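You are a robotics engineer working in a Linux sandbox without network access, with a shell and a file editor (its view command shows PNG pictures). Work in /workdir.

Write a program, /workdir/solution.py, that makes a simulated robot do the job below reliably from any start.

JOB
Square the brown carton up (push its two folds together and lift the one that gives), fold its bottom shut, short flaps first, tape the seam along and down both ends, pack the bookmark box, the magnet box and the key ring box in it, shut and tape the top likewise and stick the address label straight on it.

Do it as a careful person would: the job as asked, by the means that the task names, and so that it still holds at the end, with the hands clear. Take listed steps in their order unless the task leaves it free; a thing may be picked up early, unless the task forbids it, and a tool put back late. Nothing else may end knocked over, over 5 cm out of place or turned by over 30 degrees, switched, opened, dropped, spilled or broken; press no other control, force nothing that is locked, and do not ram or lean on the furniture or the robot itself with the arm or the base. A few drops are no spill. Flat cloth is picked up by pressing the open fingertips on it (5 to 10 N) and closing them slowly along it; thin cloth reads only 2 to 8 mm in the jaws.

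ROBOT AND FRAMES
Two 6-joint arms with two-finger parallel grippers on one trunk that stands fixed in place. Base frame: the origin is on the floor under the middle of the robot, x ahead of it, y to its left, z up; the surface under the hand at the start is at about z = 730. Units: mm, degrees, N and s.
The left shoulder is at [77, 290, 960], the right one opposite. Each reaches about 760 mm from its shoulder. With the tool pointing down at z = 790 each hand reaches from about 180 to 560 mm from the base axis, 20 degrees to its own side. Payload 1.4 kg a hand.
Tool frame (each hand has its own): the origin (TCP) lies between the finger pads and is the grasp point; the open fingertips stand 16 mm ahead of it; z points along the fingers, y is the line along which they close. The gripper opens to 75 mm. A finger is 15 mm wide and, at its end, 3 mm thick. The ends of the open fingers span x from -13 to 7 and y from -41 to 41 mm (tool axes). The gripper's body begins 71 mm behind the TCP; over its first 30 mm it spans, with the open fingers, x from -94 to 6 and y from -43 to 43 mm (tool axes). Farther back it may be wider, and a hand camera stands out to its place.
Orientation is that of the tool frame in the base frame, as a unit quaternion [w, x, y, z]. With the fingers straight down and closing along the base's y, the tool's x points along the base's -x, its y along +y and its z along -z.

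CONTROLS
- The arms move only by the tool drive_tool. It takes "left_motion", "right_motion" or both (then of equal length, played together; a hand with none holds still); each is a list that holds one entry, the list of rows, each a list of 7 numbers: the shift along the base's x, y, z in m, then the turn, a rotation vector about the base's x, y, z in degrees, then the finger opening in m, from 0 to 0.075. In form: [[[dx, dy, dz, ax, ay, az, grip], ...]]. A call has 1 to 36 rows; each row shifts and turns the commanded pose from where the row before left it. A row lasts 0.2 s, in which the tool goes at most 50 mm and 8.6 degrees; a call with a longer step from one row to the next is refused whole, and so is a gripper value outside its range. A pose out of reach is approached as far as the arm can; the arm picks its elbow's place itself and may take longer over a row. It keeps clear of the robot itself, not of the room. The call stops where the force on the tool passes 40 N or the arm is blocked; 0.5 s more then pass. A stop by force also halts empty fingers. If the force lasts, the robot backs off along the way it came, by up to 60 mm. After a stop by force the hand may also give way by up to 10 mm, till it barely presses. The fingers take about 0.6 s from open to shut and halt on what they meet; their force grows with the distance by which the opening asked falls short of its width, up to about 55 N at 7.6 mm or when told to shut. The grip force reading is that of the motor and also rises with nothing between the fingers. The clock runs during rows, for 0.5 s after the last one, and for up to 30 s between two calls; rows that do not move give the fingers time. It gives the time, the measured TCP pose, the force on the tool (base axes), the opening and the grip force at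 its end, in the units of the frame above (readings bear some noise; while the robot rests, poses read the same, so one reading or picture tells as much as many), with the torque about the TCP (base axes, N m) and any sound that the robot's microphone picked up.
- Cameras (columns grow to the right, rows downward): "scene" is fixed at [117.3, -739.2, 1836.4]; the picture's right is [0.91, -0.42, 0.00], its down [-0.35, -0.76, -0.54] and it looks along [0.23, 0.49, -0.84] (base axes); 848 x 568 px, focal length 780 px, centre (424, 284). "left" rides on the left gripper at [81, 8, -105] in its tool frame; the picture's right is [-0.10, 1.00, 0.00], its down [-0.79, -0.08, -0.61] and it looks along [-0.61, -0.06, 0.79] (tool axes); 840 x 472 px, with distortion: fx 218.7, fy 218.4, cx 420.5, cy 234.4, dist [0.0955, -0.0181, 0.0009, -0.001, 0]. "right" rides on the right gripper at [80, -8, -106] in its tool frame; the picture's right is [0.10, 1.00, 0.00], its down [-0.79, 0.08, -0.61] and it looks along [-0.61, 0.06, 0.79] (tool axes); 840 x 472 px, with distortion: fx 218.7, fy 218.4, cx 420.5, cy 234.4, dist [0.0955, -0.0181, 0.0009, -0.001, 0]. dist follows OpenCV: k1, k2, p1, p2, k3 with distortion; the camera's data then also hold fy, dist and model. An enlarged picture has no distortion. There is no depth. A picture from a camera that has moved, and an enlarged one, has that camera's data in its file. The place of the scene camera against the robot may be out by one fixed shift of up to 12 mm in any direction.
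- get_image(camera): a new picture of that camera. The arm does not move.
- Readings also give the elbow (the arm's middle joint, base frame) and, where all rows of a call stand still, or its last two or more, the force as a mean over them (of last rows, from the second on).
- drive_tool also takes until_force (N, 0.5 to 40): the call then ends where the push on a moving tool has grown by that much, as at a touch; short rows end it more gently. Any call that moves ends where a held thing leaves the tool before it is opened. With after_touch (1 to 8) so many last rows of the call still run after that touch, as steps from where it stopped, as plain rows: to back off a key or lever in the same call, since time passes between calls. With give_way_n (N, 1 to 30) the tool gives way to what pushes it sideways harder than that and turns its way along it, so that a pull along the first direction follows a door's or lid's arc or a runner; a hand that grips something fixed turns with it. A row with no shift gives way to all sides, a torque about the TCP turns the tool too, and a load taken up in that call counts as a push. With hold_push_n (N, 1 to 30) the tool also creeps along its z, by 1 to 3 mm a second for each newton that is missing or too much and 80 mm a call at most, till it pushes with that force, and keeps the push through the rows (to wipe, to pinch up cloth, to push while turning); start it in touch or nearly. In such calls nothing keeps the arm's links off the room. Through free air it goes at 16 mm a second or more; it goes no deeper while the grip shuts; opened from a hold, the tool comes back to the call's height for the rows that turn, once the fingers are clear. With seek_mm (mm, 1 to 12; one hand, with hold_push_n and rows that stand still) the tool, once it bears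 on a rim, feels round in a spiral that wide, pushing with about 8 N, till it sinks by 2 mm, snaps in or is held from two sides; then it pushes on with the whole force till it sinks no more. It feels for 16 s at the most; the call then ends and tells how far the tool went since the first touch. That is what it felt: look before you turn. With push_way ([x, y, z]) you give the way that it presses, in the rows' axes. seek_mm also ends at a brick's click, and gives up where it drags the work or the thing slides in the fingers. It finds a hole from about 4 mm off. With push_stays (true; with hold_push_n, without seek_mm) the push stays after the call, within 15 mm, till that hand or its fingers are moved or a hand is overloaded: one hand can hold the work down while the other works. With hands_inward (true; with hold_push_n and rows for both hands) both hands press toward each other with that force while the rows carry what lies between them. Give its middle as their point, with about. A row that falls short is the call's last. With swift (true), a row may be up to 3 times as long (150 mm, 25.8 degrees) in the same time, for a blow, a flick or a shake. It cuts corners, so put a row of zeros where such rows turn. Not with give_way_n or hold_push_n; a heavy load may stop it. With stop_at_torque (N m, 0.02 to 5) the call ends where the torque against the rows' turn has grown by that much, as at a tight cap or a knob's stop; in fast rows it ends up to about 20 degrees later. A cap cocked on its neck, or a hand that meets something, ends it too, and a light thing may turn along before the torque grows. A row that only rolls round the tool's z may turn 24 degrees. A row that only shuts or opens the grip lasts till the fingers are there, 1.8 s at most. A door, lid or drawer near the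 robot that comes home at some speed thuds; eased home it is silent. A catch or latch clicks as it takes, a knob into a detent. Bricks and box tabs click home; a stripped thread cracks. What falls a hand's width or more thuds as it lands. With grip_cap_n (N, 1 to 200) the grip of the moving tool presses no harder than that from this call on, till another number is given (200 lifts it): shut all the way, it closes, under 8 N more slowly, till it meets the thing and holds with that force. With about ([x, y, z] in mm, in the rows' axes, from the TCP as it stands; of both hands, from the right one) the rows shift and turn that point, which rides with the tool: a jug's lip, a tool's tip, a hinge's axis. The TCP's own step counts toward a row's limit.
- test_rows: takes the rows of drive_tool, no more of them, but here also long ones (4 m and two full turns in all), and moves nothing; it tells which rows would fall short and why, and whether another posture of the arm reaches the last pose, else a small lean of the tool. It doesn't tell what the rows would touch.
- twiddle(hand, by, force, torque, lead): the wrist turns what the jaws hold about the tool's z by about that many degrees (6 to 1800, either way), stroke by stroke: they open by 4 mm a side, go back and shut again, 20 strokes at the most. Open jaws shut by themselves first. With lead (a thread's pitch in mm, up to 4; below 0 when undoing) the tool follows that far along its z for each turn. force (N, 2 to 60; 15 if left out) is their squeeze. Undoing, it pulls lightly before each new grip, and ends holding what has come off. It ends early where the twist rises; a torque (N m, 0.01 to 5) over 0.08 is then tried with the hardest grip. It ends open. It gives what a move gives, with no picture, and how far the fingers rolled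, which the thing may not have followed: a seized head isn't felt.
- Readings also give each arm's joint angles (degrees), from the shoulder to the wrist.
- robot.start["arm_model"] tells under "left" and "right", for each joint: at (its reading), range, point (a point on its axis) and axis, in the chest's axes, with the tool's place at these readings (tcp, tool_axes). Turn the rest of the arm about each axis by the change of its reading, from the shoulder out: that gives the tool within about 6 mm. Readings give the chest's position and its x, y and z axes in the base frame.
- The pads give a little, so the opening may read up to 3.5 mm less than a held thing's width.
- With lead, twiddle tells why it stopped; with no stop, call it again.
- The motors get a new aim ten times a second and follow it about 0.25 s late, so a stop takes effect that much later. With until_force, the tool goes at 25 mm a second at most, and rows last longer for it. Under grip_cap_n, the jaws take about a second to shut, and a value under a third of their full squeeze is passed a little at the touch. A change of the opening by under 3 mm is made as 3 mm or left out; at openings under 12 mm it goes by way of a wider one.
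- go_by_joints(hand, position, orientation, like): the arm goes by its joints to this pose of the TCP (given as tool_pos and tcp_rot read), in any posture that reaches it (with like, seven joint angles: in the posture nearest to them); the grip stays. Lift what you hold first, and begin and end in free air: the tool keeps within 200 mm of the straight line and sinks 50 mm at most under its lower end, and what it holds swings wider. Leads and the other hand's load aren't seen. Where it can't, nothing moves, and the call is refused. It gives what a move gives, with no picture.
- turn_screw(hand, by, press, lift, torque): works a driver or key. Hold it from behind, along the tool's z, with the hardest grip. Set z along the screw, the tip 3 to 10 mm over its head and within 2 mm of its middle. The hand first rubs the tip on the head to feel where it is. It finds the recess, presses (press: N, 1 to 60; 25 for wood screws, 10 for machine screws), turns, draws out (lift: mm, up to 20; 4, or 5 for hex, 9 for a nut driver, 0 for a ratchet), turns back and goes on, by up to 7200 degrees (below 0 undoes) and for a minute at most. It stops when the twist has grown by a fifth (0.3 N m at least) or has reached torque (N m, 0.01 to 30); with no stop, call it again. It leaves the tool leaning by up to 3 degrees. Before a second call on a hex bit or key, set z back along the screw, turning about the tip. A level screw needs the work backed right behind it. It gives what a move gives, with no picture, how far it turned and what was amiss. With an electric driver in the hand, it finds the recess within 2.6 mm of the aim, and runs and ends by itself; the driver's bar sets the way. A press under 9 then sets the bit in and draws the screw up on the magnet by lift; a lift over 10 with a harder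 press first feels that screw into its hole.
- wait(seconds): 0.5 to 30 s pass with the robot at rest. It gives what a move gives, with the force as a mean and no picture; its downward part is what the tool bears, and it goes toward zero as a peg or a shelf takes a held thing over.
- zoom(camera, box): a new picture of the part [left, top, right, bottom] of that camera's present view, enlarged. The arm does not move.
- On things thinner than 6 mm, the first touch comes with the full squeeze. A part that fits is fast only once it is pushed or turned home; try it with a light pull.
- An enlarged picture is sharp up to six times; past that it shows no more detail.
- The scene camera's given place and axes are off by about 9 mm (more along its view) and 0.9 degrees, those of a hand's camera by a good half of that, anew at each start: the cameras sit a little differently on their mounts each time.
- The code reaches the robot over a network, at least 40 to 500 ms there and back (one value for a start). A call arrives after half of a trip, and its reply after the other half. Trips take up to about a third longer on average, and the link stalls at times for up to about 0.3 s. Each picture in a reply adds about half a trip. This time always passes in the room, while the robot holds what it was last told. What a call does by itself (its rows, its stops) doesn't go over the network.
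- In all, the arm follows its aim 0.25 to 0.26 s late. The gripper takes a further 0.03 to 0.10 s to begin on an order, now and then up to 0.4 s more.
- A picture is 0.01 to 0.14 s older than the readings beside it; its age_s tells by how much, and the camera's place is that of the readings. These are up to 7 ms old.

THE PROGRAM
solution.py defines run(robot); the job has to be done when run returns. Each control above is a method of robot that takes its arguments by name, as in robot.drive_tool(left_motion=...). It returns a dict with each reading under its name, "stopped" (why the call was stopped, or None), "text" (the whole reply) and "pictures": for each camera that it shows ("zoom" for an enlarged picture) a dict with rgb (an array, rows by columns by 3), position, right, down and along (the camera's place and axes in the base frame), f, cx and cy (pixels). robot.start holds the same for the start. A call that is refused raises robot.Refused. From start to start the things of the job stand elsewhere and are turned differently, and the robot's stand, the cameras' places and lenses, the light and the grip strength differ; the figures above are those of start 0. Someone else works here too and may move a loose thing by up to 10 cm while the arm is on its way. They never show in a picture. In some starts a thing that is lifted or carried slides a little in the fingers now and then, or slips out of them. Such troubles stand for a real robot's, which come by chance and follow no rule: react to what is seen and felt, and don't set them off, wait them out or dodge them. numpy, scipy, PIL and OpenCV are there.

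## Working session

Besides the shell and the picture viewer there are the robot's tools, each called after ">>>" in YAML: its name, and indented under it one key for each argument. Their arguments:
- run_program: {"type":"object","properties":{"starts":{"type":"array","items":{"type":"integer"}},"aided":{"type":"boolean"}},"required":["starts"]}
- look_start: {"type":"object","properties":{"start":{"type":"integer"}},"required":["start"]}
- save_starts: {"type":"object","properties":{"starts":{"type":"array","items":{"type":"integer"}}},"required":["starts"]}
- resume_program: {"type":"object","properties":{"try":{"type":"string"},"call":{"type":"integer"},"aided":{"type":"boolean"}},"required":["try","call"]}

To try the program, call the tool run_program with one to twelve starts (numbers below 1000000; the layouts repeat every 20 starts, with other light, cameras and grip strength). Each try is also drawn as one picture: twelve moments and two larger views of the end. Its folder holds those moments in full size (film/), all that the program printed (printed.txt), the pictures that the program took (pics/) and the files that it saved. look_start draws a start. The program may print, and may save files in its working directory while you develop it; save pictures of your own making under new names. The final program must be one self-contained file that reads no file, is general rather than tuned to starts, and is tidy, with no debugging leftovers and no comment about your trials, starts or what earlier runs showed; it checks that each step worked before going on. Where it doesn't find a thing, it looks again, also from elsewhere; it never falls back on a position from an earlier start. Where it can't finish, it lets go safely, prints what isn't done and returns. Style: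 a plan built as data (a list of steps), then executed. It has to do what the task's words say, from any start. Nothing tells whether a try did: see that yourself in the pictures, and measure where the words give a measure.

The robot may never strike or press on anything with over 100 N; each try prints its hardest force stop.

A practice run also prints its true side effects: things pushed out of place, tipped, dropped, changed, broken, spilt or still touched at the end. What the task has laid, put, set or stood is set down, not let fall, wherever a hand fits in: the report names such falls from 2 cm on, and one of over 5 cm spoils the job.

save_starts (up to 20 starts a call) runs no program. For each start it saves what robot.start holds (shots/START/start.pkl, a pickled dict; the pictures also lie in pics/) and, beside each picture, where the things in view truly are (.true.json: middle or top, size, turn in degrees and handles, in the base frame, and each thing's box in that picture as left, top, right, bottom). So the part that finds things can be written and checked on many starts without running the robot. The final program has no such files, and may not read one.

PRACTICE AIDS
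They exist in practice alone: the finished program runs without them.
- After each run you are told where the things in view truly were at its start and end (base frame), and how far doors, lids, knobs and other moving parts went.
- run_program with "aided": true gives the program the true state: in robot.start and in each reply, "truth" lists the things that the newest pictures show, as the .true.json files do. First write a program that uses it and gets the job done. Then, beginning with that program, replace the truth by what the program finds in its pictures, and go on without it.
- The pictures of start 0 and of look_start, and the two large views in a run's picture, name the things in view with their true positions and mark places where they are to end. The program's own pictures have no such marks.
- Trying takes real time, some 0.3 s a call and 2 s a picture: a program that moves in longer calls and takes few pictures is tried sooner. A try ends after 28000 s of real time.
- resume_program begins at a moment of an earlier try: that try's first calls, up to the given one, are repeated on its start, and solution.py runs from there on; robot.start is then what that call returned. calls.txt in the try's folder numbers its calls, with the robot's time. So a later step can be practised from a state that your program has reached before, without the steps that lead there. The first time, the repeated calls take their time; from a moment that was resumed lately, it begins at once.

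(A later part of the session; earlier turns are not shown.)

View /workdir/w/a.png

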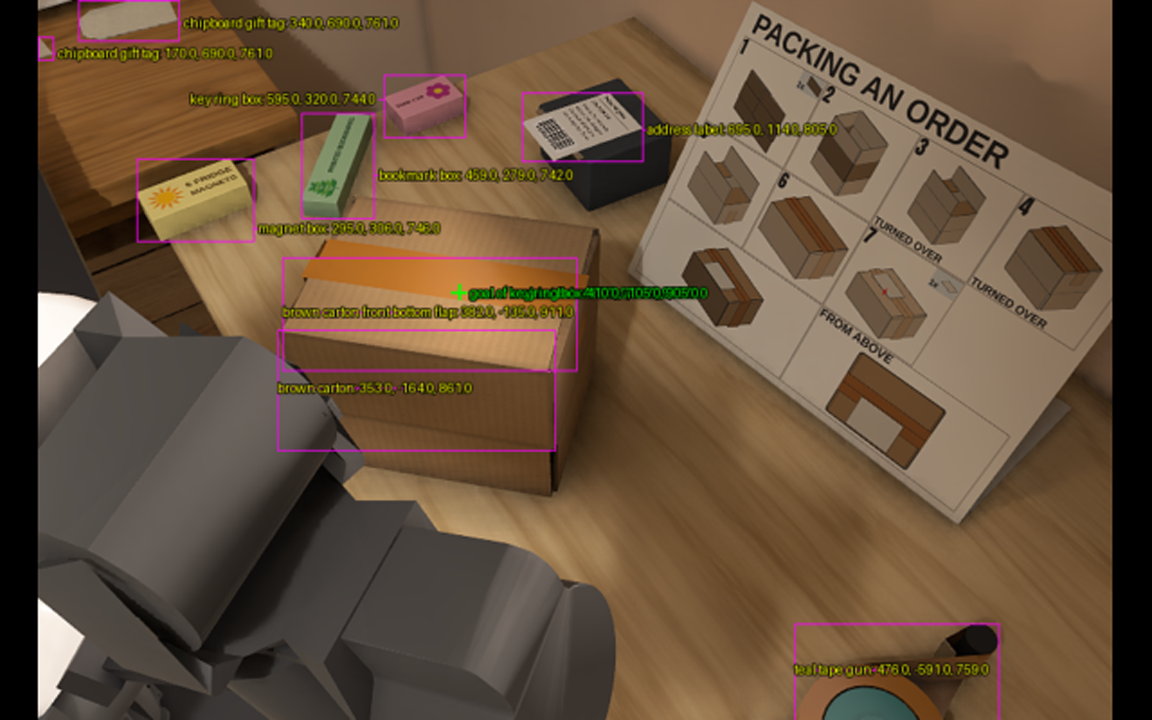

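```bash
cd /workdir/dev; ./T 089_start12 8 | cut -c1-150 | sed -n 7,62p
```

```text
#297 pick_gun/m R[411,-652,745] F[1,0,0] g60 
#298 pick_gun/g R[411,-652,745] F[0,-2,1] g22 
#299 tape/m R[413,-654,834] F[1,-1,-5] g22 
#300 tape/t R[590,-243,1118] F[0,0,-4] g22 
  load tape p69 shift[-5.2, 2.6, 2.2] turn[-0.8, 4.4, -0.8] err[-7, -2, 4] -7.9
#304 brace:463 L[364,-45,913] F[-1,0,13] g40 d[-15,25,-21] 
#305 roll/m R[567,-214,1058] F[2,-1,-3] g22 
#306 roll/m R[565,-210,1044] F[0,-1,-3] g22 
#307 roll/m R[556,-199,1042] F[3,-1,-4] g22 c[420,-100,861] w88 b:90,90,90,90
#308 roll/m R[550,-195,1041] F[3,-1,-3] g22 
#309 roll/m R[536,-175,1048] F[0,0,0] g0 c[424,-106,861] w88 b:90,90,86,86 t:0,0,-1,2 >>  2: the held thing left the tool
PRINT Trying to tape the bottom:  2: the held thing left the tool.
#310 free_hands:3037 
#311 back_off/m L[345,-17,1004] F[0,0,-1] g40 c[398,-90,861] w88 b:89,89,53,53
#312 back_off/m R[506,-213,1119] F[-1,0,-1] g25 
  see tape p70 m0.28/414 [527,-214,759] y-134 err[-27,10,-249] -31.9 REJECTED
  see tape p70 m0.62/1107 [687,-292,759] y112 err[133,-68,-249] 33.6 REJECTED
  see tape p71 m0.28/414 [527,-214,759] y-134 err[-27,10,-249] -31.9 REJECTED
  see tape p71 m0.52/1755 [684,-292,759] y112 err[130,-68,-249] 34.2 REJECTED
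  see tape p72 m0.21/1593 [543,-209,759] y-122 err[-186,77,0] -37.0 REJECTED
  see tape p72 m0.65/2115 [681,-222,759] y-49 err[-48,64,0] 35.6 REJECTED
  see tape p73 m0.23/2052 [523,-197,759] y-132 err[-206,89,0] 42.7 REJECTED
  see tape p73 m0.65/3258 [683,-221,759] y-53 err[-46,65,0] 32.5 
  see carton p74 m0.91/1568 [389,-40,861] y45 err[-2,1,0]~1 sh88 fl[68,88,42,89] 
  see carton p75 m0.86/1552 [389,-37,861] y45 err[-2,4,0]~1 sh88 fl[67,86,51,100] 
#329 pinch_long/m L[318,66,941] F[0,-2,-1] g50 
#331 pinch_long/m L[364,37,936] F[-2,1,2] g50 c[416,-63,861] w88 b:89,89,53,53
#332 pinch_long/g L[364,36,935] F[0,1,-1] g2 c[414,-64,861] w88 b:89,89,53,66
#333 draw_by_far_flap/m L[405,-43,934] F[-1,1,1] g2 c[450,-145,862] w88 b:89,89,53,67
#334 leave_long/g L[405,-42,932] F[0,1,1] g30 c[450,-145,861] w88 b:89,89,53,57
#335 leave_long/m L[360,-13,933] F[1,-1,0] g30 c[450,-145,861] w88 b:89,89,53,53
  see carton p76 m0.70/800 [435,-127,861] y39 err[-15,17,0]~1 sh88 fl[71,86,54,100] 
#342 catch_far/m R[498,-141,942] F[1,0,0] g0 c[450,-145,861] w88 b:89,89,53,58
#343 press_far/m R[494,-146,910] F[-1,0,16] g0 d[-10,-11,-16] c[450,-145,861] w88 b:90,90,53,90
  see carton p77 m0.70/1344 [445,-135,861] y39 err[-5,9,0]~1 sh88 fl[90,90,53,90] 
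#347 press_near/m L[387,-88,984] F[1,0,0] g40 
#350 press_near/m L[401,-81,922] F[-7,6,13] g40 d[-12,18,-22] c[456,-144,861] w88 b:90,90,81,90
#351 press_near/m L[399,-76,921] F[-11,6,14] g40 d[-14,26,-26] c[456,-142,861] w88 b:90,90,81,90
#352 press_near/m L[398,-74,918] F[-9,4,19] g41 d[-18,32,-30] c[458,-142,861] w88 b:90,90,81,90
#353 press_near/m R[495,-145,980] F[0,0,-1] g0 c[460,-145,869] w88 b:90,90,90,90
#354 fold_longs/t R[468,-271,1027] F[0,-1,0] g75 
  see carton p79 m0.62/3072 [454,-132,861] y39 err[-7,14,-8]~8 sh89 fl[87,90,86,90] REJECTED
PRINT Trying to tape the bottom: the long flaps are not held down.
#357 free_hands:3037 
#358 back_off/m L[382,-36,1008] F[-1,1,-2] g40 c[447,-126,861] w88 b:89,89,53,53
#359 back_off/m R[460,-277,1050] F[-1,0,0] g75 
  see carton p80 m0.75/1584 [444,-124,861] y35 err[-3,3,0]~1 sh89 fl[57,90,52,81] REJECTED
  see carton p81 m0.76/3072 [444,-124,861] y35 err[-3,3,0]~1 sh89 fl[43,95,52,90] 
  see carton p82 m0.93/1712 [446,-119,861] y36 err[-1,9,0]~2 sh89 fl[53,86,51,98] 
#369 pinch_long/m L[395,2,949] F[-1,0,0] g50 
#372 pinch_long/m L[436,-35,943] F[-2,2,1] g50 
#373 pinch_long/g L[436,-35,942] F[-1,0,0] g3 c[448,-126,862] w88 b:88,89,52,54
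#374 draw_by_far_flap/m L[387,-20,942] F[1,0,0] g3 c[417,-106,862] w89 b:88,88,52,54
#375 leave_long/g L[387,-19,942] F[0,-1,0] g30 c[418,-106,861] w89 b:88,88,52,53
#376 leave_long/m L[341,8,951] F[1,-2,0] g30 
  see carton p83 m0.89/816 [416,-106,861] y45 err[-2,0,0]~1 sh89 fl[53,86,53,98] 
```

```bash
cd /workdir; cat fin/g_clear.py fin/l_pack.py
```

```text
# ---------------------------------------------------------------- picking things up and making room

WORK_EDGE = 85  # the carton is worked on to the right of this y
GUN_EDGE = -520  # the tape gun waits to the right of this y
GRASP_HEIGHT = 22
LEAN_LIFT = 0.6  # mm per degree, which keeps the lower finger off the table
Grasp = namedtuple("Grasp", "tilt offset flip lean rise", defaults=(0,))
Grasp.__doc__ = """How a box is taken across its width: the tool's tilt and place along it, its heading, its
lean across it, and how much higher than usual it stays."""
BOX_GRASPS = [Grasp(*values, lean) for lean in (0, 12, -12) for values in nearest_first(both_ways(10, 4), (0, 15, -15), (0, 180))]


def box_aim(box, grasp):
    """The open hand round a box."""
    height = box.floor + GRASP_HEIGHT - 0.1 * abs(grasp.tilt) + LEAN_LIFT * abs(grasp.lean) + grasp.rise
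    rotation = box.rotation @ rx(grasp.lean) @ leaning(grasp.flip, grasp.tilt)
    return Aim(at_height(box.at(grasp.offset, 0, 0), height), rotation, min(75.0, box.size[1] + 18 + 0.5 * abs(grasp.lean)))


def grasp_ease(job, hand, name, box, grasp, floor):
    aim = box_aim(box, grasp)
    least = job.rig.ease([{hand: aim}, {hand: aim.up(60)}], [name], floor)
    if box.floor < TABLE_Z + 15:
        tips = np.array([aim.point + aim.rotation @ (x, y * (aim.grip / 2 + 3), 0) for x in (-15, 3) for y in (1, -1)])
        least = min(least, gaps(tips, stacked([job.things["table"].desk()])).min())
    return least


def pick_box(job, hand, name, grasp):
    rig = job.rig
    job.approach(name, {hand: box_aim(job.things[name], grasp).up(60).gripping(75.0)})
    box = job.things[name]
    aim = box_aim(box, grasp)
    rig.move({hand: aim.up(38)})
    rig.settle(hand)
    if rig.move({hand: aim}, speed=5, touch=7):
        rig.move({hand: aim.up(60)})
        job.find(name, hand)
        raise Trouble(f"the fingers met something beside the {name}")
    rig.settle(hand)
    rig.grip([hand], 0.0, 14)
    if not -7 < rig[hand].gap() - box.size[1] < 3 + 0.5 * abs(grasp.lean):
        rig.grip([hand], aim.grip)
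        rig.move({hand: aim.up(60)})
        raise Trouble(f"the {name} is not between the fingers")
    job.take(hand, name, box_aim(box, grasp._replace(lean=0)).up(LEAN_LIFT * abs(grasp.lean)), box.size[1] - 2)
    rig.move({hand: rig[hand].aim.up(55)}, speed=12)


def set_down(job, hand, target):
    """Lowers what the hand holds onto the target's place and lets go of it."""
    rig, arm = job.rig, job.rig[hand]
    aim = arm.cargo.aim_for(target)
    rig.move({hand: aim.up(14)}, speed=12)
    arm.correct(0.85, UP)
    rig.move({hand: aim.up(6)}, speed=4)
    rig.move({hand: aim}, speed=3, grip_cap_n=14)
    opening = min(75.0, job.loads[hand].gap + (38 if isinstance(target, Gun) else 20))
    job.leave(hand, target)
    rig.grip([hand], opening)
    rig.move({hand: arm.aim.up(75)}, loose=True)


def put_back(job, hand):
    """Sets the hand's load down where it was taken from."""
    origin = job.loads[hand].origin
    job.rig.travel({hand: job.rig[hand].cargo.aim_for(origin).up(60)}, speed=30)
    set_down(job, hand, origin)


def move_box(job, hand, name, target, grasp):
    rig = job.rig
    job.park(OTHER[hand])
    pick_box(job, hand, name, grasp)
    there = box_aim(target, grasp._replace(lean=0))
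    rig.travel({hand: there.up(55).gripping(0.0)}, speed=30)
    set_down(job, hand, target)
    rig.grip([hand], 75.0)
    if not job.glance(name, [hand]):
        job.find(name, hand)


def best_move(job, hand, name, targets, enough=12):
    """The first of the targets that a box can be moved to with ease: the target and grasp, and the margin."""
    grasps = ((grasp, grasp_ease(job, hand, name, job.things[name], grasp, 2)) for grasp in BOX_GRASPS)
    grasps = list(itertools.islice(((grasp, margin) for grasp, margin in grasps if margin > 2), 30))

    def score(option, floor):
        target, (grasp, margin) = option
        return margin if margin <= floor else min(margin, grasp_ease(job, hand, name, target, grasp._replace(lean=0), floor))

    option, margin = best(itertools.product(targets, grasps), score, min(enough, max([0] + [m for _, m in grasps])))
    return option and (option[0], option[1][0]), margin


def box_places(job, name):
    """Free places for a box left of the work, the most out of the way first."""
    box, table = job.things[name], job.things["table"]
    solids, places = job.rig.solids("table", name), []
    for x, y, yaw in itertools.product(range(30, 400, 15), range(-220, 170, 12), (0, 90, 30, -30)):
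        place = box.laid(table, table.at(x, y, 0), yaw)
        local = (place.outline - table.centre) @ table.rotation
        if place.floor > TABLE_Z + 15:
            safe = local[:, 0].max() < 205 and x < 165 and local[:, 1].min() > 5 and y > 45
        else:
            safe = table.overhang(place.outline) < 12 and gaps(place.outline, stacked([table.desk()])).min() > 12
        jaws = np.array([place.at(k, side * (box.size[1] / 2 + 14), 0) for k in (-15, 15) for side in (1, -1)])
        if (safe and place.outline[:, 1].min() > WORK_EDGE + 15 and place.centre[0] > 215
                and gaps(place.outline, solids).min() > 19 and gaps(jaws, solids).min() > 10):
            places.append((max(-y, y / 2 + 60) + 0.15 * x + 0.2 * abs(yaw), place))
    places = [place for _, place in sorted(places, key=lambda entry: entry[0])][:120]
    return [place.placed(place.centre, place.yaw + flip) for place in places for flip in (0, 180)]


def staging(job, names):
    """Moves that get these boxes out of the way one after the other, or None."""
    before, moves = dict(job.things), []
    for name in names:
        move, margin = best_move(job, LEFT, name, box_places(job, name))
        if margin < 2:
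            break
        moves.append((name, *move))
        job.things[name] = move[0]
    job.things.update(before)
    return moves if len(moves) == len(names) else None


def clearing(job):
    """The fewest moves that make room for the carton."""
    in_the_way = {name for name in BOXES if job.things[name].outline[:, 1].min() < WORK_EDGE}
    for order in (order for count in range(4) for order in itertools.permutations(BOXES, count)):
        moves = staging(job, order) if in_the_way <= set(order) else None
        if moves is not None:
            return moves
    raise Trouble("there is no room to set the boxes aside")


def clear_boxes(job):
    """Sets the boxes that lie in the way of the carton aside, to the left."""
    for name, target, grasp in clearing(job):
        move_box(job, LEFT, name, target, grasp)


# -- the tape gun

def gun_aim(gun, along, tool):
    return Aim(gun.at(along, -17, 0), gun.rotation @ tool, 60.0)


def carrying_grasp(gun, along=-60, tilt=10):
    return gun_aim(gun, along, leaning(0, tilt))


def working_grasp(gun, tilt=18):
    return gun_aim(gun, -38, leaning(0, tilt, 180))


def gun_moments(aim):
    return [{RIGHT: aim}, {RIGHT: aim.up(90)}]


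def pick_gun(job, grasp):
    rig = job.rig
    job.approach(GUN, {RIGHT: grasp(job.things[GUN]).up(90).gripping(75.0)})
    aim = grasp(job.things[GUN])
    rig.move({RIGHT: aim.up(45)})
    rig.settle(RIGHT)
    if rig.move({RIGHT: aim}, speed=5, touch=7):
        rig.move({RIGHT: aim.up(90)})
        raise Trouble("the fingers met something beside the tape gun's handle")
    rig.settle(RIGHT)
    rig.grip([RIGHT], 0.0)
    if not 17 < rig[RIGHT].gap() < 26:
        rig.grip([RIGHT], aim.grip)
        rig.move({RIGHT: aim.up(90)})
        raise Trouble("the tape gun's handle is not between the fingers")
    job.take(RIGHT, GUN, rig[RIGHT].here(), rig[RIGHT].gap())


def shift_gun(job, target):
    """Carries the gun, just off the table, to another place."""
    rig, gun = job.rig, job.things[GUN]
    grasp = choose(itertools.product((-60, -85, -110), (0, 10, 20, 30, 38, -10)), lambda grasp, floor: rig.ease(
        [moment for place in (gun, target) for moment in gun_moments(carrying_grasp(place, *grasp))], [GUN], floor),
        "move the tape gun", enough=12)
    pick_gun(job, lambda place: carrying_grasp(place, *grasp))
    cargo, lifted = rig[RIGHT].cargo, rig[RIGHT].aim.up(18)
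    job.gun_home = job.gun_home or job.loads[RIGHT].origin
    rig.move({RIGHT: lifted}, {RIGHT: cargo.aim_for(target).up(18)}, speed=10, turn=4)
    set_down(job, RIGHT, target)
    job.find(GUN, RIGHT)
    if displacement(job.things[GUN], target) > 25:
        raise Trouble("the tape gun is not where it was to be set down")


def ready_gun(job):
    """Lays the gun out of the carton's way, turned so that it can be taken for taping, unless it lies so."""
    job.find(GUN, RIGHT)
    gun = job.things[GUN]

    def score(place, floor):
        moments = gun_moments(carrying_grasp(place)) + gun_moments(working_grasp(place))
        return min(job.rig.ease(moments, [GUN], floor), job.space(place, GUN, overhang=70),
                   GUN_EDGE + 25 - place.outline[:, 1].max())

    if job.gun_home is None or score(gun, 0) <= 0:
        spots = itertools.product(range(280, 480, 20), range(-700, -520, 20), (35, 45, 55))
        places = sorted((gun.placed(vec(x, y, 0), yaw) for x, y, yaw in spots), key=lambda place: displacement(gun, place))
        shift_gun(job, choose(places, score, "lay the tape gun ready"))


def return_gun(job):
    job.find(GUN, RIGHT)
    shift_gun(job, job.things[GUN].placed(job.gun_home.centre, job.gun_home.yaw))


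# ---------------------------------------------------------------- packing

Berth = namedtuple("Berth", "across along end lean")
Berth.__doc__ = """A box's place on the carton's floor, the end of the carton that the fingers point to, and
their lean across it, which keeps the wrist off the far flap."""
BERTHS = {"bookmark box": Berth(-33, 0, 1, 0), "magnet box": Berth(38, -45, -1, 14), "key ring box": Berth(38, 58, 1, 14)}
CARTON_FLOOR = -47


def packing_grasp(name):
    """The box is held off its middle, so that the gripper stays in the middle of the carton."""
    berth = BERTHS[name]
    return Grasp(15, 29 - berth.along * berth.end, 0, 0, BOXES[name][0][2] - 23)


def berthed(carton, name, up=0):
    """A box in its berth; or, leaning, above it and nearer the carton's middle."""
    berth, size = BERTHS[name], BOXES[name][0]
    across, lean = berth.across * np.interp(up, (40, 100), (1, 0.5)), berth.lean * (up > 0)
    height = CARTON_FLOOR + size[2] / 2 + size[1] / 2 * abs(cos_sin(lean)[1]) + up
    return Box(carton.at(across, berth.along, height), carton.rotation @ ry(-lean) @ rz(90 * berth.end), size)


def lies_in(carton, box):
    across, along, height = (box.centre - carton.centre) @ carton.rotation
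    return abs(across) < 75 and abs(along) < 105 and height < 35


def facing_right_hand(box):
    """The box, seen so that its x points away from the right shoulder."""
    return box.placed(box.centre, wrap(box.yaw, heading(box.centre - SHOULDER[RIGHT]), 180))


def handing_ease(job, name, box, floor):
    box = facing_right_hand(box)
    least = grasp_ease(job, RIGHT, name, box, packing_grasp(name), floor)
    return min(least, job.rig.ease([{RIGHT: box_aim(box, packing_grasp(name)).up(130)}], [name], floor))


def hand_over(job, name):
    """Has the left hand lay a box where the right hand can take it, unless it lies there."""
    if handing_ease(job, name, job.things[name], 8) > 8:
        return
    spots = nearest_first(both_ways(25, 3), both_ways(20, 3), (0, 25, 50))
    places = (job.things[name].laid(job.things["table"], vec(350 + x, y, 0), yaw) for x, y, yaw in spots)
    places = list(itertools.islice((place for place in places if job.space(place, name) > 22 and handing_ease(job, name, place, 14) > 14), 12))
    move, margin = best_move(job, LEFT, name, [place.placed(place.centre, place.yaw + flip) for place in places for flip in (0, 180)])
    if margin < 2:
        raise Trouble(f"the {name} can't be taken where it lies")
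    move_box(job, LEFT, name, *move)


def lower_into_carton(job, name):
    """Takes the box that the right hand holds down into its berth, lets go of it and comes out again."""
    rig, arm = job.rig, job.rig[RIGHT]

    def over(up, grip=0.0):
        return {RIGHT: held.aim_for(berthed(job.carton, name, up), grip)}

    held = arm.cargo
    job.approach(CARTON, over(200), SIDES)
    job.sight_load(RIGHT, [RIGHT], ("pitch", "turn"))
    held = arm.cargo
    rig.move(over(200))
    rig.settle(RIGHT)
    if not rig.move(over(100), over(40), speed=5, touch=8):
        rig.settle(RIGHT)
        rig.move(over(3), speed=4, touch=6)
    height = arm.here().tcp[2] - over(1)[RIGHT].tcp[2]
    way_out = [up for up in (40, 100, 190) if up > height] or [200]
    if height > 36:
        rig.move(*map(over, way_out), speed=14)
        raise Trouble(f"something stopped the {name} on its way into the carton")
    job.leave(RIGHT, berthed(job.carton, name))
    opening = held.size[1] + 9
    rig.grip([RIGHT], opening)
    rig.move(*(over(up, opening) for up in way_out), speed=14, loose=True)


def pack(job, name):
    if not lies_in(job.carton, job.things[name]):
        hand_over(job, name)
        job.park(LEFT)
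        job.things[name] = facing_right_hand(job.things[name])
        pick_box(job, RIGHT, name, packing_grasp(name))
        lower_into_carton(job, name)
    if not job.glance(name, [RIGHT], ["z", "pitch"], {"x": 14, "y": 14}):
        job.find(name, RIGHT)
    if not lies_in(job.carton, job.things[name]):
        raise Trouble(f"the {name} is not in the carton")
    del job.things[name]


def bring_before(job):
    """Sets the packed carton before the robot."""
    carry(job, folding_place(job))
```

View /workdir/runs/089_start12/film.png

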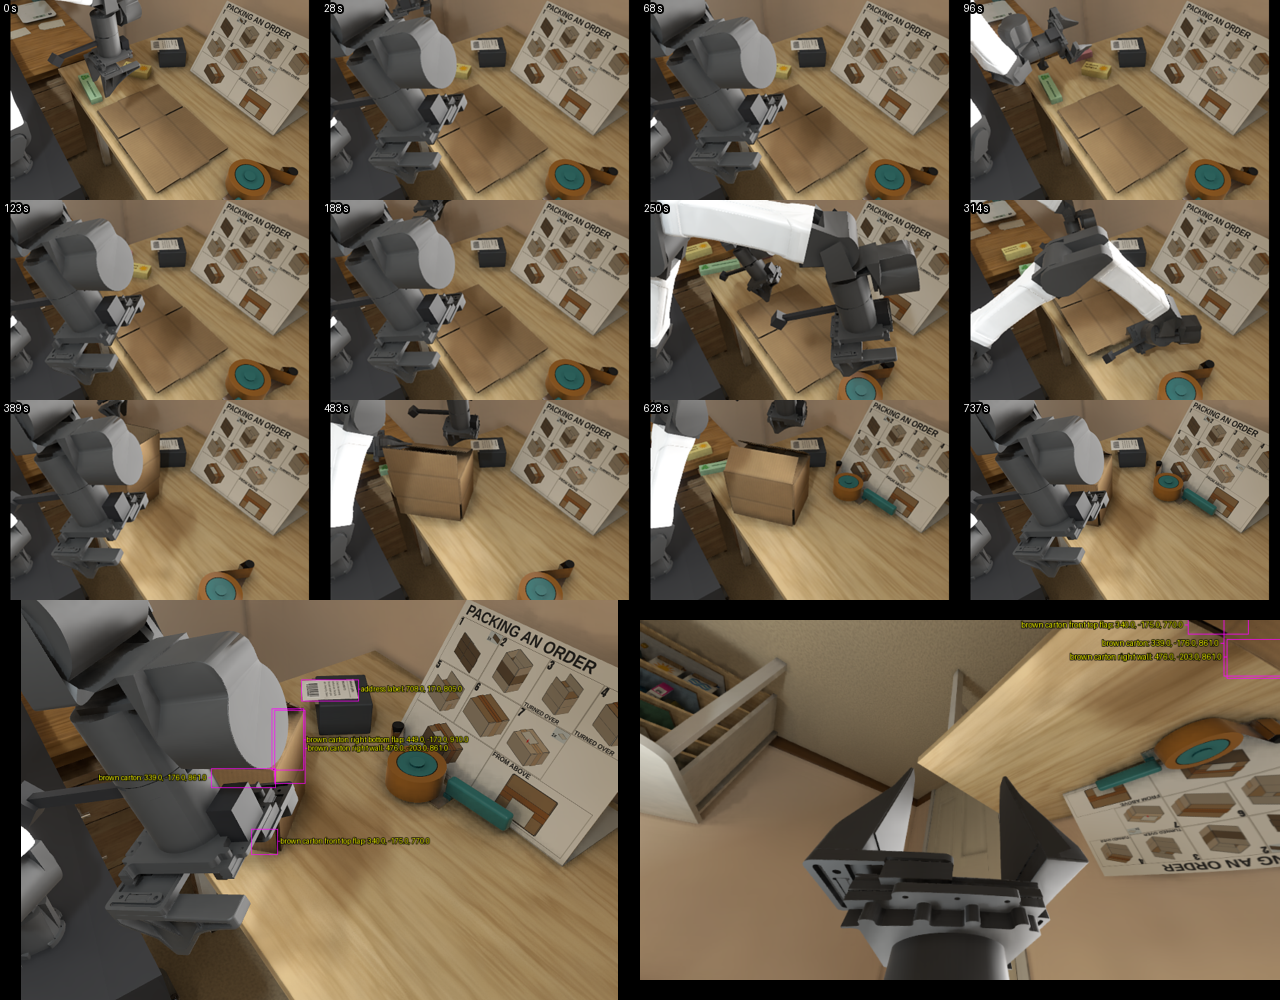

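```bash
cd /workdir/dev; ./T 089_start6 13 | grep -E "lower_|load|see carton|PRINT" | cut -c1-170; ./T 089_start6 14 | grep -E "lower_|load|see carton|PRINT" | cut -c1-170; cd ../runs; grep -H "left the tool" 0[5-9]*/log.txt | grep -v PRINT | grep -vE " g(2[0-9]|[3-7][0-9]) " | cut -c1-150 | tail -20
```

```text
  see carton p107 m0.91/992 [398,-193,783] y5 err[0,3,1]~2 sh95 fl[1,1,-2,-1] 
  load bookmark p108 shift[2.7, 0.1, -1.5] turn[0.0, -1.0, 0.7] err[-2, -1, 1] 0.5
#536 lower_into_carton/m R[380,-159,939] F[2,0,0] g41 
#539 lower_into_carton/m R[373,-157,823] F[0,-1,-1] g41 c[398,-195,782] w88 b:90,90,90,90 t:0,0,1,0 >>  26: the force on the tool changed by as much a
#540 lower_into_carton/m R[378,-158,929] F[1,0,-2] g41 
PRINT Trying to pack the bookmark box: something stopped the bookmark box on its way into the carton.
  see carton p109 m0.94/2144 [398,-194,783] y6 err[0,0,1]~2 sh92 fl[-3,-3,0,-1] 
  see carton p111 m0.88/928 [397,-192,783] y5 err[-1,2,1]~0 sh92 fl[1,-2,-2,-1] 
  load bookmark p112 shift[0.2, 0.3, -0.3] turn[0.0, -0.4, 0.2] err[-2, 1, 1] 0.5
#562 lower_into_carton/m R[377,-164,940] F[-1,-1,-2] g41 
#564 lower_into_carton/m R[374,-160,820] F[-1,-1,-1] g41 c[398,-192,782] w88 b:90,90,90,90 t:0,0,1,0 >>  27: the force on the tool changed by as much 
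#565 lower_into_carton/m R[379,-160,930] F[0,1,-2] g41 
PRINT Trying to pack the bookmark box: something stopped the bookmark box on its way into the carton.
  see carton p113 m0.96/2048 [395,-191,783] y6 err[-2,0,1]~2 sh92 fl[-2,-3,0,-1] 
  see carton p115 m0.89/976 [396,-190,783] y5 err[-1,1,1]~1 sh92 fl[-1,-1,-1,-1] 
  load bookmark p116 shift[-1.4, 0.2, -1.5] turn[-0.0, -0.4, 0.4] err[-2, 1, 0] 0.0
#585 lower_into_carton/m R[376,-163,940] F[0,0,-1] g41 
#587 lower_into_carton/m R[360,-163,780] F[0,0,0] g41 
#588 lower_into_carton/m R[360,-163,743] F[1,-1,0] g41 
#589 lower_into_carton/g R[361,-163,743] F[-1,0,0] g52 c[394,-192,782] w88 b:90,90,90,90
#590 lower_into_carton/m R[377,-163,928] F[0,0,-1] g52 
  see carton p121 m0.93/1152 [393,-196,783] y4 err[0,-4,1]~1 sh92 fl[0,-1,-2,1] 
  load magnet p122 shift[-0.9, 0.2, 0.1] turn[-0.0, -0.7, 0.3] err[-1, 0, 2] -0.1
#623 lower_into_carton/m R[412,-224,952] F[1,0,-1] g54 
#625 lower_into_carton/m R[432,-226,816] F[0,0,-1] g54 c[394,-194,782] w88 b:90,90,90,90 t:0,0,1,0 >>  31: the force on the tool changed by as much as
#626 lower_into_carton/m R[414,-226,947] F[0,0,-2] g54 c[394,-196,782] w88 b:90,90,90,90
PRINT Trying to pack the magnet box: something stopped the magnet box on its way into the carton.
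  see carton p123 m0.95/2128 [393,-195,783] y7 err[-1,0,1]~2 sh92 fl[-3,-3,0,-1] 
  see carton p125 m0.92/1168 [390,-196,783] y7 err[-4,-1,1]~4 sh92 fl[-3,-3,0,-2] 
  load magnet p126 shift[-1.4, 0.1, 0.5] turn[-0.0, -0.6, 0.1] err[-1, 0, 1] 0.5
#647 lower_into_carton/m R[413,-222,954] F[1,0,0] g54 
#649 lower_into_carton/m R[432,-219,798] F[1,1,-1] g54 
#651 lower_into_carton/m R[432,-219,759] F[-1,1,0] g54 
#652 lower_into_carton/g R[432,-219,758] F[0,-1,1] g64 c[394,-195,782] w88 b:90,90,90,90
#653 lower_into_carton/m R[414,-221,943] F[-2,-1,0] g64 
089_start12/log.txt:#309 roll:2555/m R[536,-175,1048] F[0,0,0] g0 c[424,-106,861] w88 b:90,90,86,86 t:0,0,-1,2 >> stopped in row 2 (right hand): the h
```

```bash
cd /workdir/dev; X=zzz ./T 089_start6 18 | sed -n 17,36p | cut -c1-130;  X=zzz ./T 088_start2 18 | grep -A9 press_far | cut -c1-130; cat > /tmp/a.py <<'E'
import sys; sys.path.insert(0,'/workdir/dev')
from off import *
print=builtins.print
print(STIFFNESS)
for st in ('state08','state19'):
  job=obj('089_start6',st); c=job.carton.placed(vec(410,-100,0),46); rig=job.rig; arm=rig[RIGHT]; arm.cargo=None
  def fp(angle,reach,y,lean,tow=-90,tilt=0): return tip_at(c.on_flap("far", angle, reach, y, 2), c.rotation @ ry(-lean) @ leaning(tow,tilt))
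  for args in ((47,-45,18),(57,-82,22),(57,-82,12),(57,-82,5)):
    a=fp(90,*args); p0=Aim(*arm.command(a),0).point
    C=np.array([(Aim(*arm.command(a.pushing(c.rotation@f)),0).point-p0)@c.rotation for f in np.eye(3)])
    print(args,C.round(2).tolist(),arm.solve(a)[1].round())
E
python3 /tmp/a.py
```

```text
#750 bend_far/m R[463,-120,860] F[1,0,2] g0 c[398,-114,782] w88 t:89,86,59,-0
#751 leave_long/g L[375,-35,859] F[0,0,1] g26 c[398,-114,782] w88 t:89,86,54,-0
#752 leave_long/m L[329,-8,868] F[0,0,-2] g26 c[398,-114,782] w88 t:89,86,53,-0
#753 press_far/m R[464,-119,837] F[2,2,9] g0 d[-22,-19,-16] c[398,-114,782] w88 t:90,89,84,-0
#754 approach/t L[257,-63,920] F[0,1,0] g50 c[398,-114,782] w88 t:90,90,88,-0
#755 approach/t L[256,-62,918] F[0,0,1] g50 
  see carton p151 m0.78/1392 [398,-116,783] y43 err[1,-2,1]~1 sh92 fl[88,92,-1,81] 
#757 pinch_long/m L[254,-86,908] F[0,0,0] g50 
#758 pinch_long/s L[256,-85,909] F[0,1,0] g50 
#759 pinch_long/m L[288,-117,880] F[0,2,1] g50 
#760 pinch_long/g L[288,-119,881] F[0,1,0] g3 c[396,-115,782] w88 t:90,90,89,-0
#761 bend_long/m L[309,-100,870] F[0,0,0] g3 c[396,-116,782] w88 t:90,90,90,39
#762 leave_long/g L[310,-99,870] F[0,0,1] g34 c[396,-116,782] w88 t:90,90,90,30
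#763 leave_long/m L[293,-54,893] F[1,-1,-1] g34 
#764 approach/t L[323,-91,942] F[-1,2,-1] g40 
  see carton p152 m0.81/1424 [397,-119,783] y43 err[1,-3,1]~0 sh92 fl[88,92,31,81] 
#766 press_near/m L[322,-92,913] F[0,1,1] g40 
#767 press_near/s L[324,-94,914] F[-1,2,1] g40 
#768 press_near/s L[323,-94,912] F[1,0,-1] g40 
#769 press_near/m L[354,-71,841] F[-9,5,16] g40 d[-9,18,-19] c[403,-119,782] w88 t:90,90,90,83
#672 press_far/m R[484,-91,836] F[2,3,9] g0 d[-18,-19,-20] c[418,-90,782] w89 t:89,89,79,0 
#673 approach/t L[266,-56,918] F[1,2,0] g50 c[418,-90,782] w89 t:89,89,81,0 
  see carton p127 m0.68/1440 [413,-84,783] y49 err[-4,5,1]~4 sh91 fl[85,85,0,87] 
#675 pinch_long/m L[266,-64,908] F[0,2,0] g50 c[418,-90,782] w89 t:89,89,82,0 
#676 pinch_long/s L[268,-69,912] F[-1,1,-1] g50  
#677 pinch_long/s L[268,-67,909] F[0,-1,1] g50  
#678 pinch_long/m L[305,-96,878] F[-1,1,0] g50  
#679 pinch_long/g L[304,-100,880] F[1,-1,0] g3 c[416,-92,782] w89 t:89,89,83,0 
#680 bend_long/m L[323,-79,871] F[-2,0,0] g3 c[415,-92,783] w89 t:90,90,88,38 
#681 leave_long/g L[324,-77,870] F[0,0,-1] g34 c[415,-92,782] w89 t:90,90,88,30 
[300. 300. 280.  17.  15.  12.]
(47, -45, 18) [[3.88, -0.75, 1.37], [-0.7, 3.72, 0.45], [1.4, 0.27, 1.66]] 32.0
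(57, -82, 22) [[3.51, -0.75, 1.49], [-0.7, 3.82, 0.36], [1.51, 0.18, 1.82]] 36.0
(57, -82, 12) [[4.06, -0.72, 0.97], [-0.67, 3.81, 0.53], [1.0, 0.36, 1.44]] 20.0
(57, -82, 5) [[4.3, -0.66, 0.5], [-0.6, 3.78, 0.66], [0.53, 0.5, 1.28]] 7.0
(47, -45, 18) [[4.03, -0.84, 1.55], [-0.79, 3.77, 0.35], [1.58, 0.17, 1.63]] 48.0
(57, -82, 22) [[3.64, -0.84, 1.65], [-0.79, 3.88, 0.25], [1.67, 0.06, 1.79]] 52.0
(57, -82, 12) [[4.19, -0.82, 1.15], [-0.76, 3.87, 0.42], [1.17, 0.24, 1.43]] 36.0
(57, -82, 5) [[4.44, -0.75, 0.69], [-0.69, 3.83, 0.55], [0.71, 0.38, 1.28]] 25.0
```

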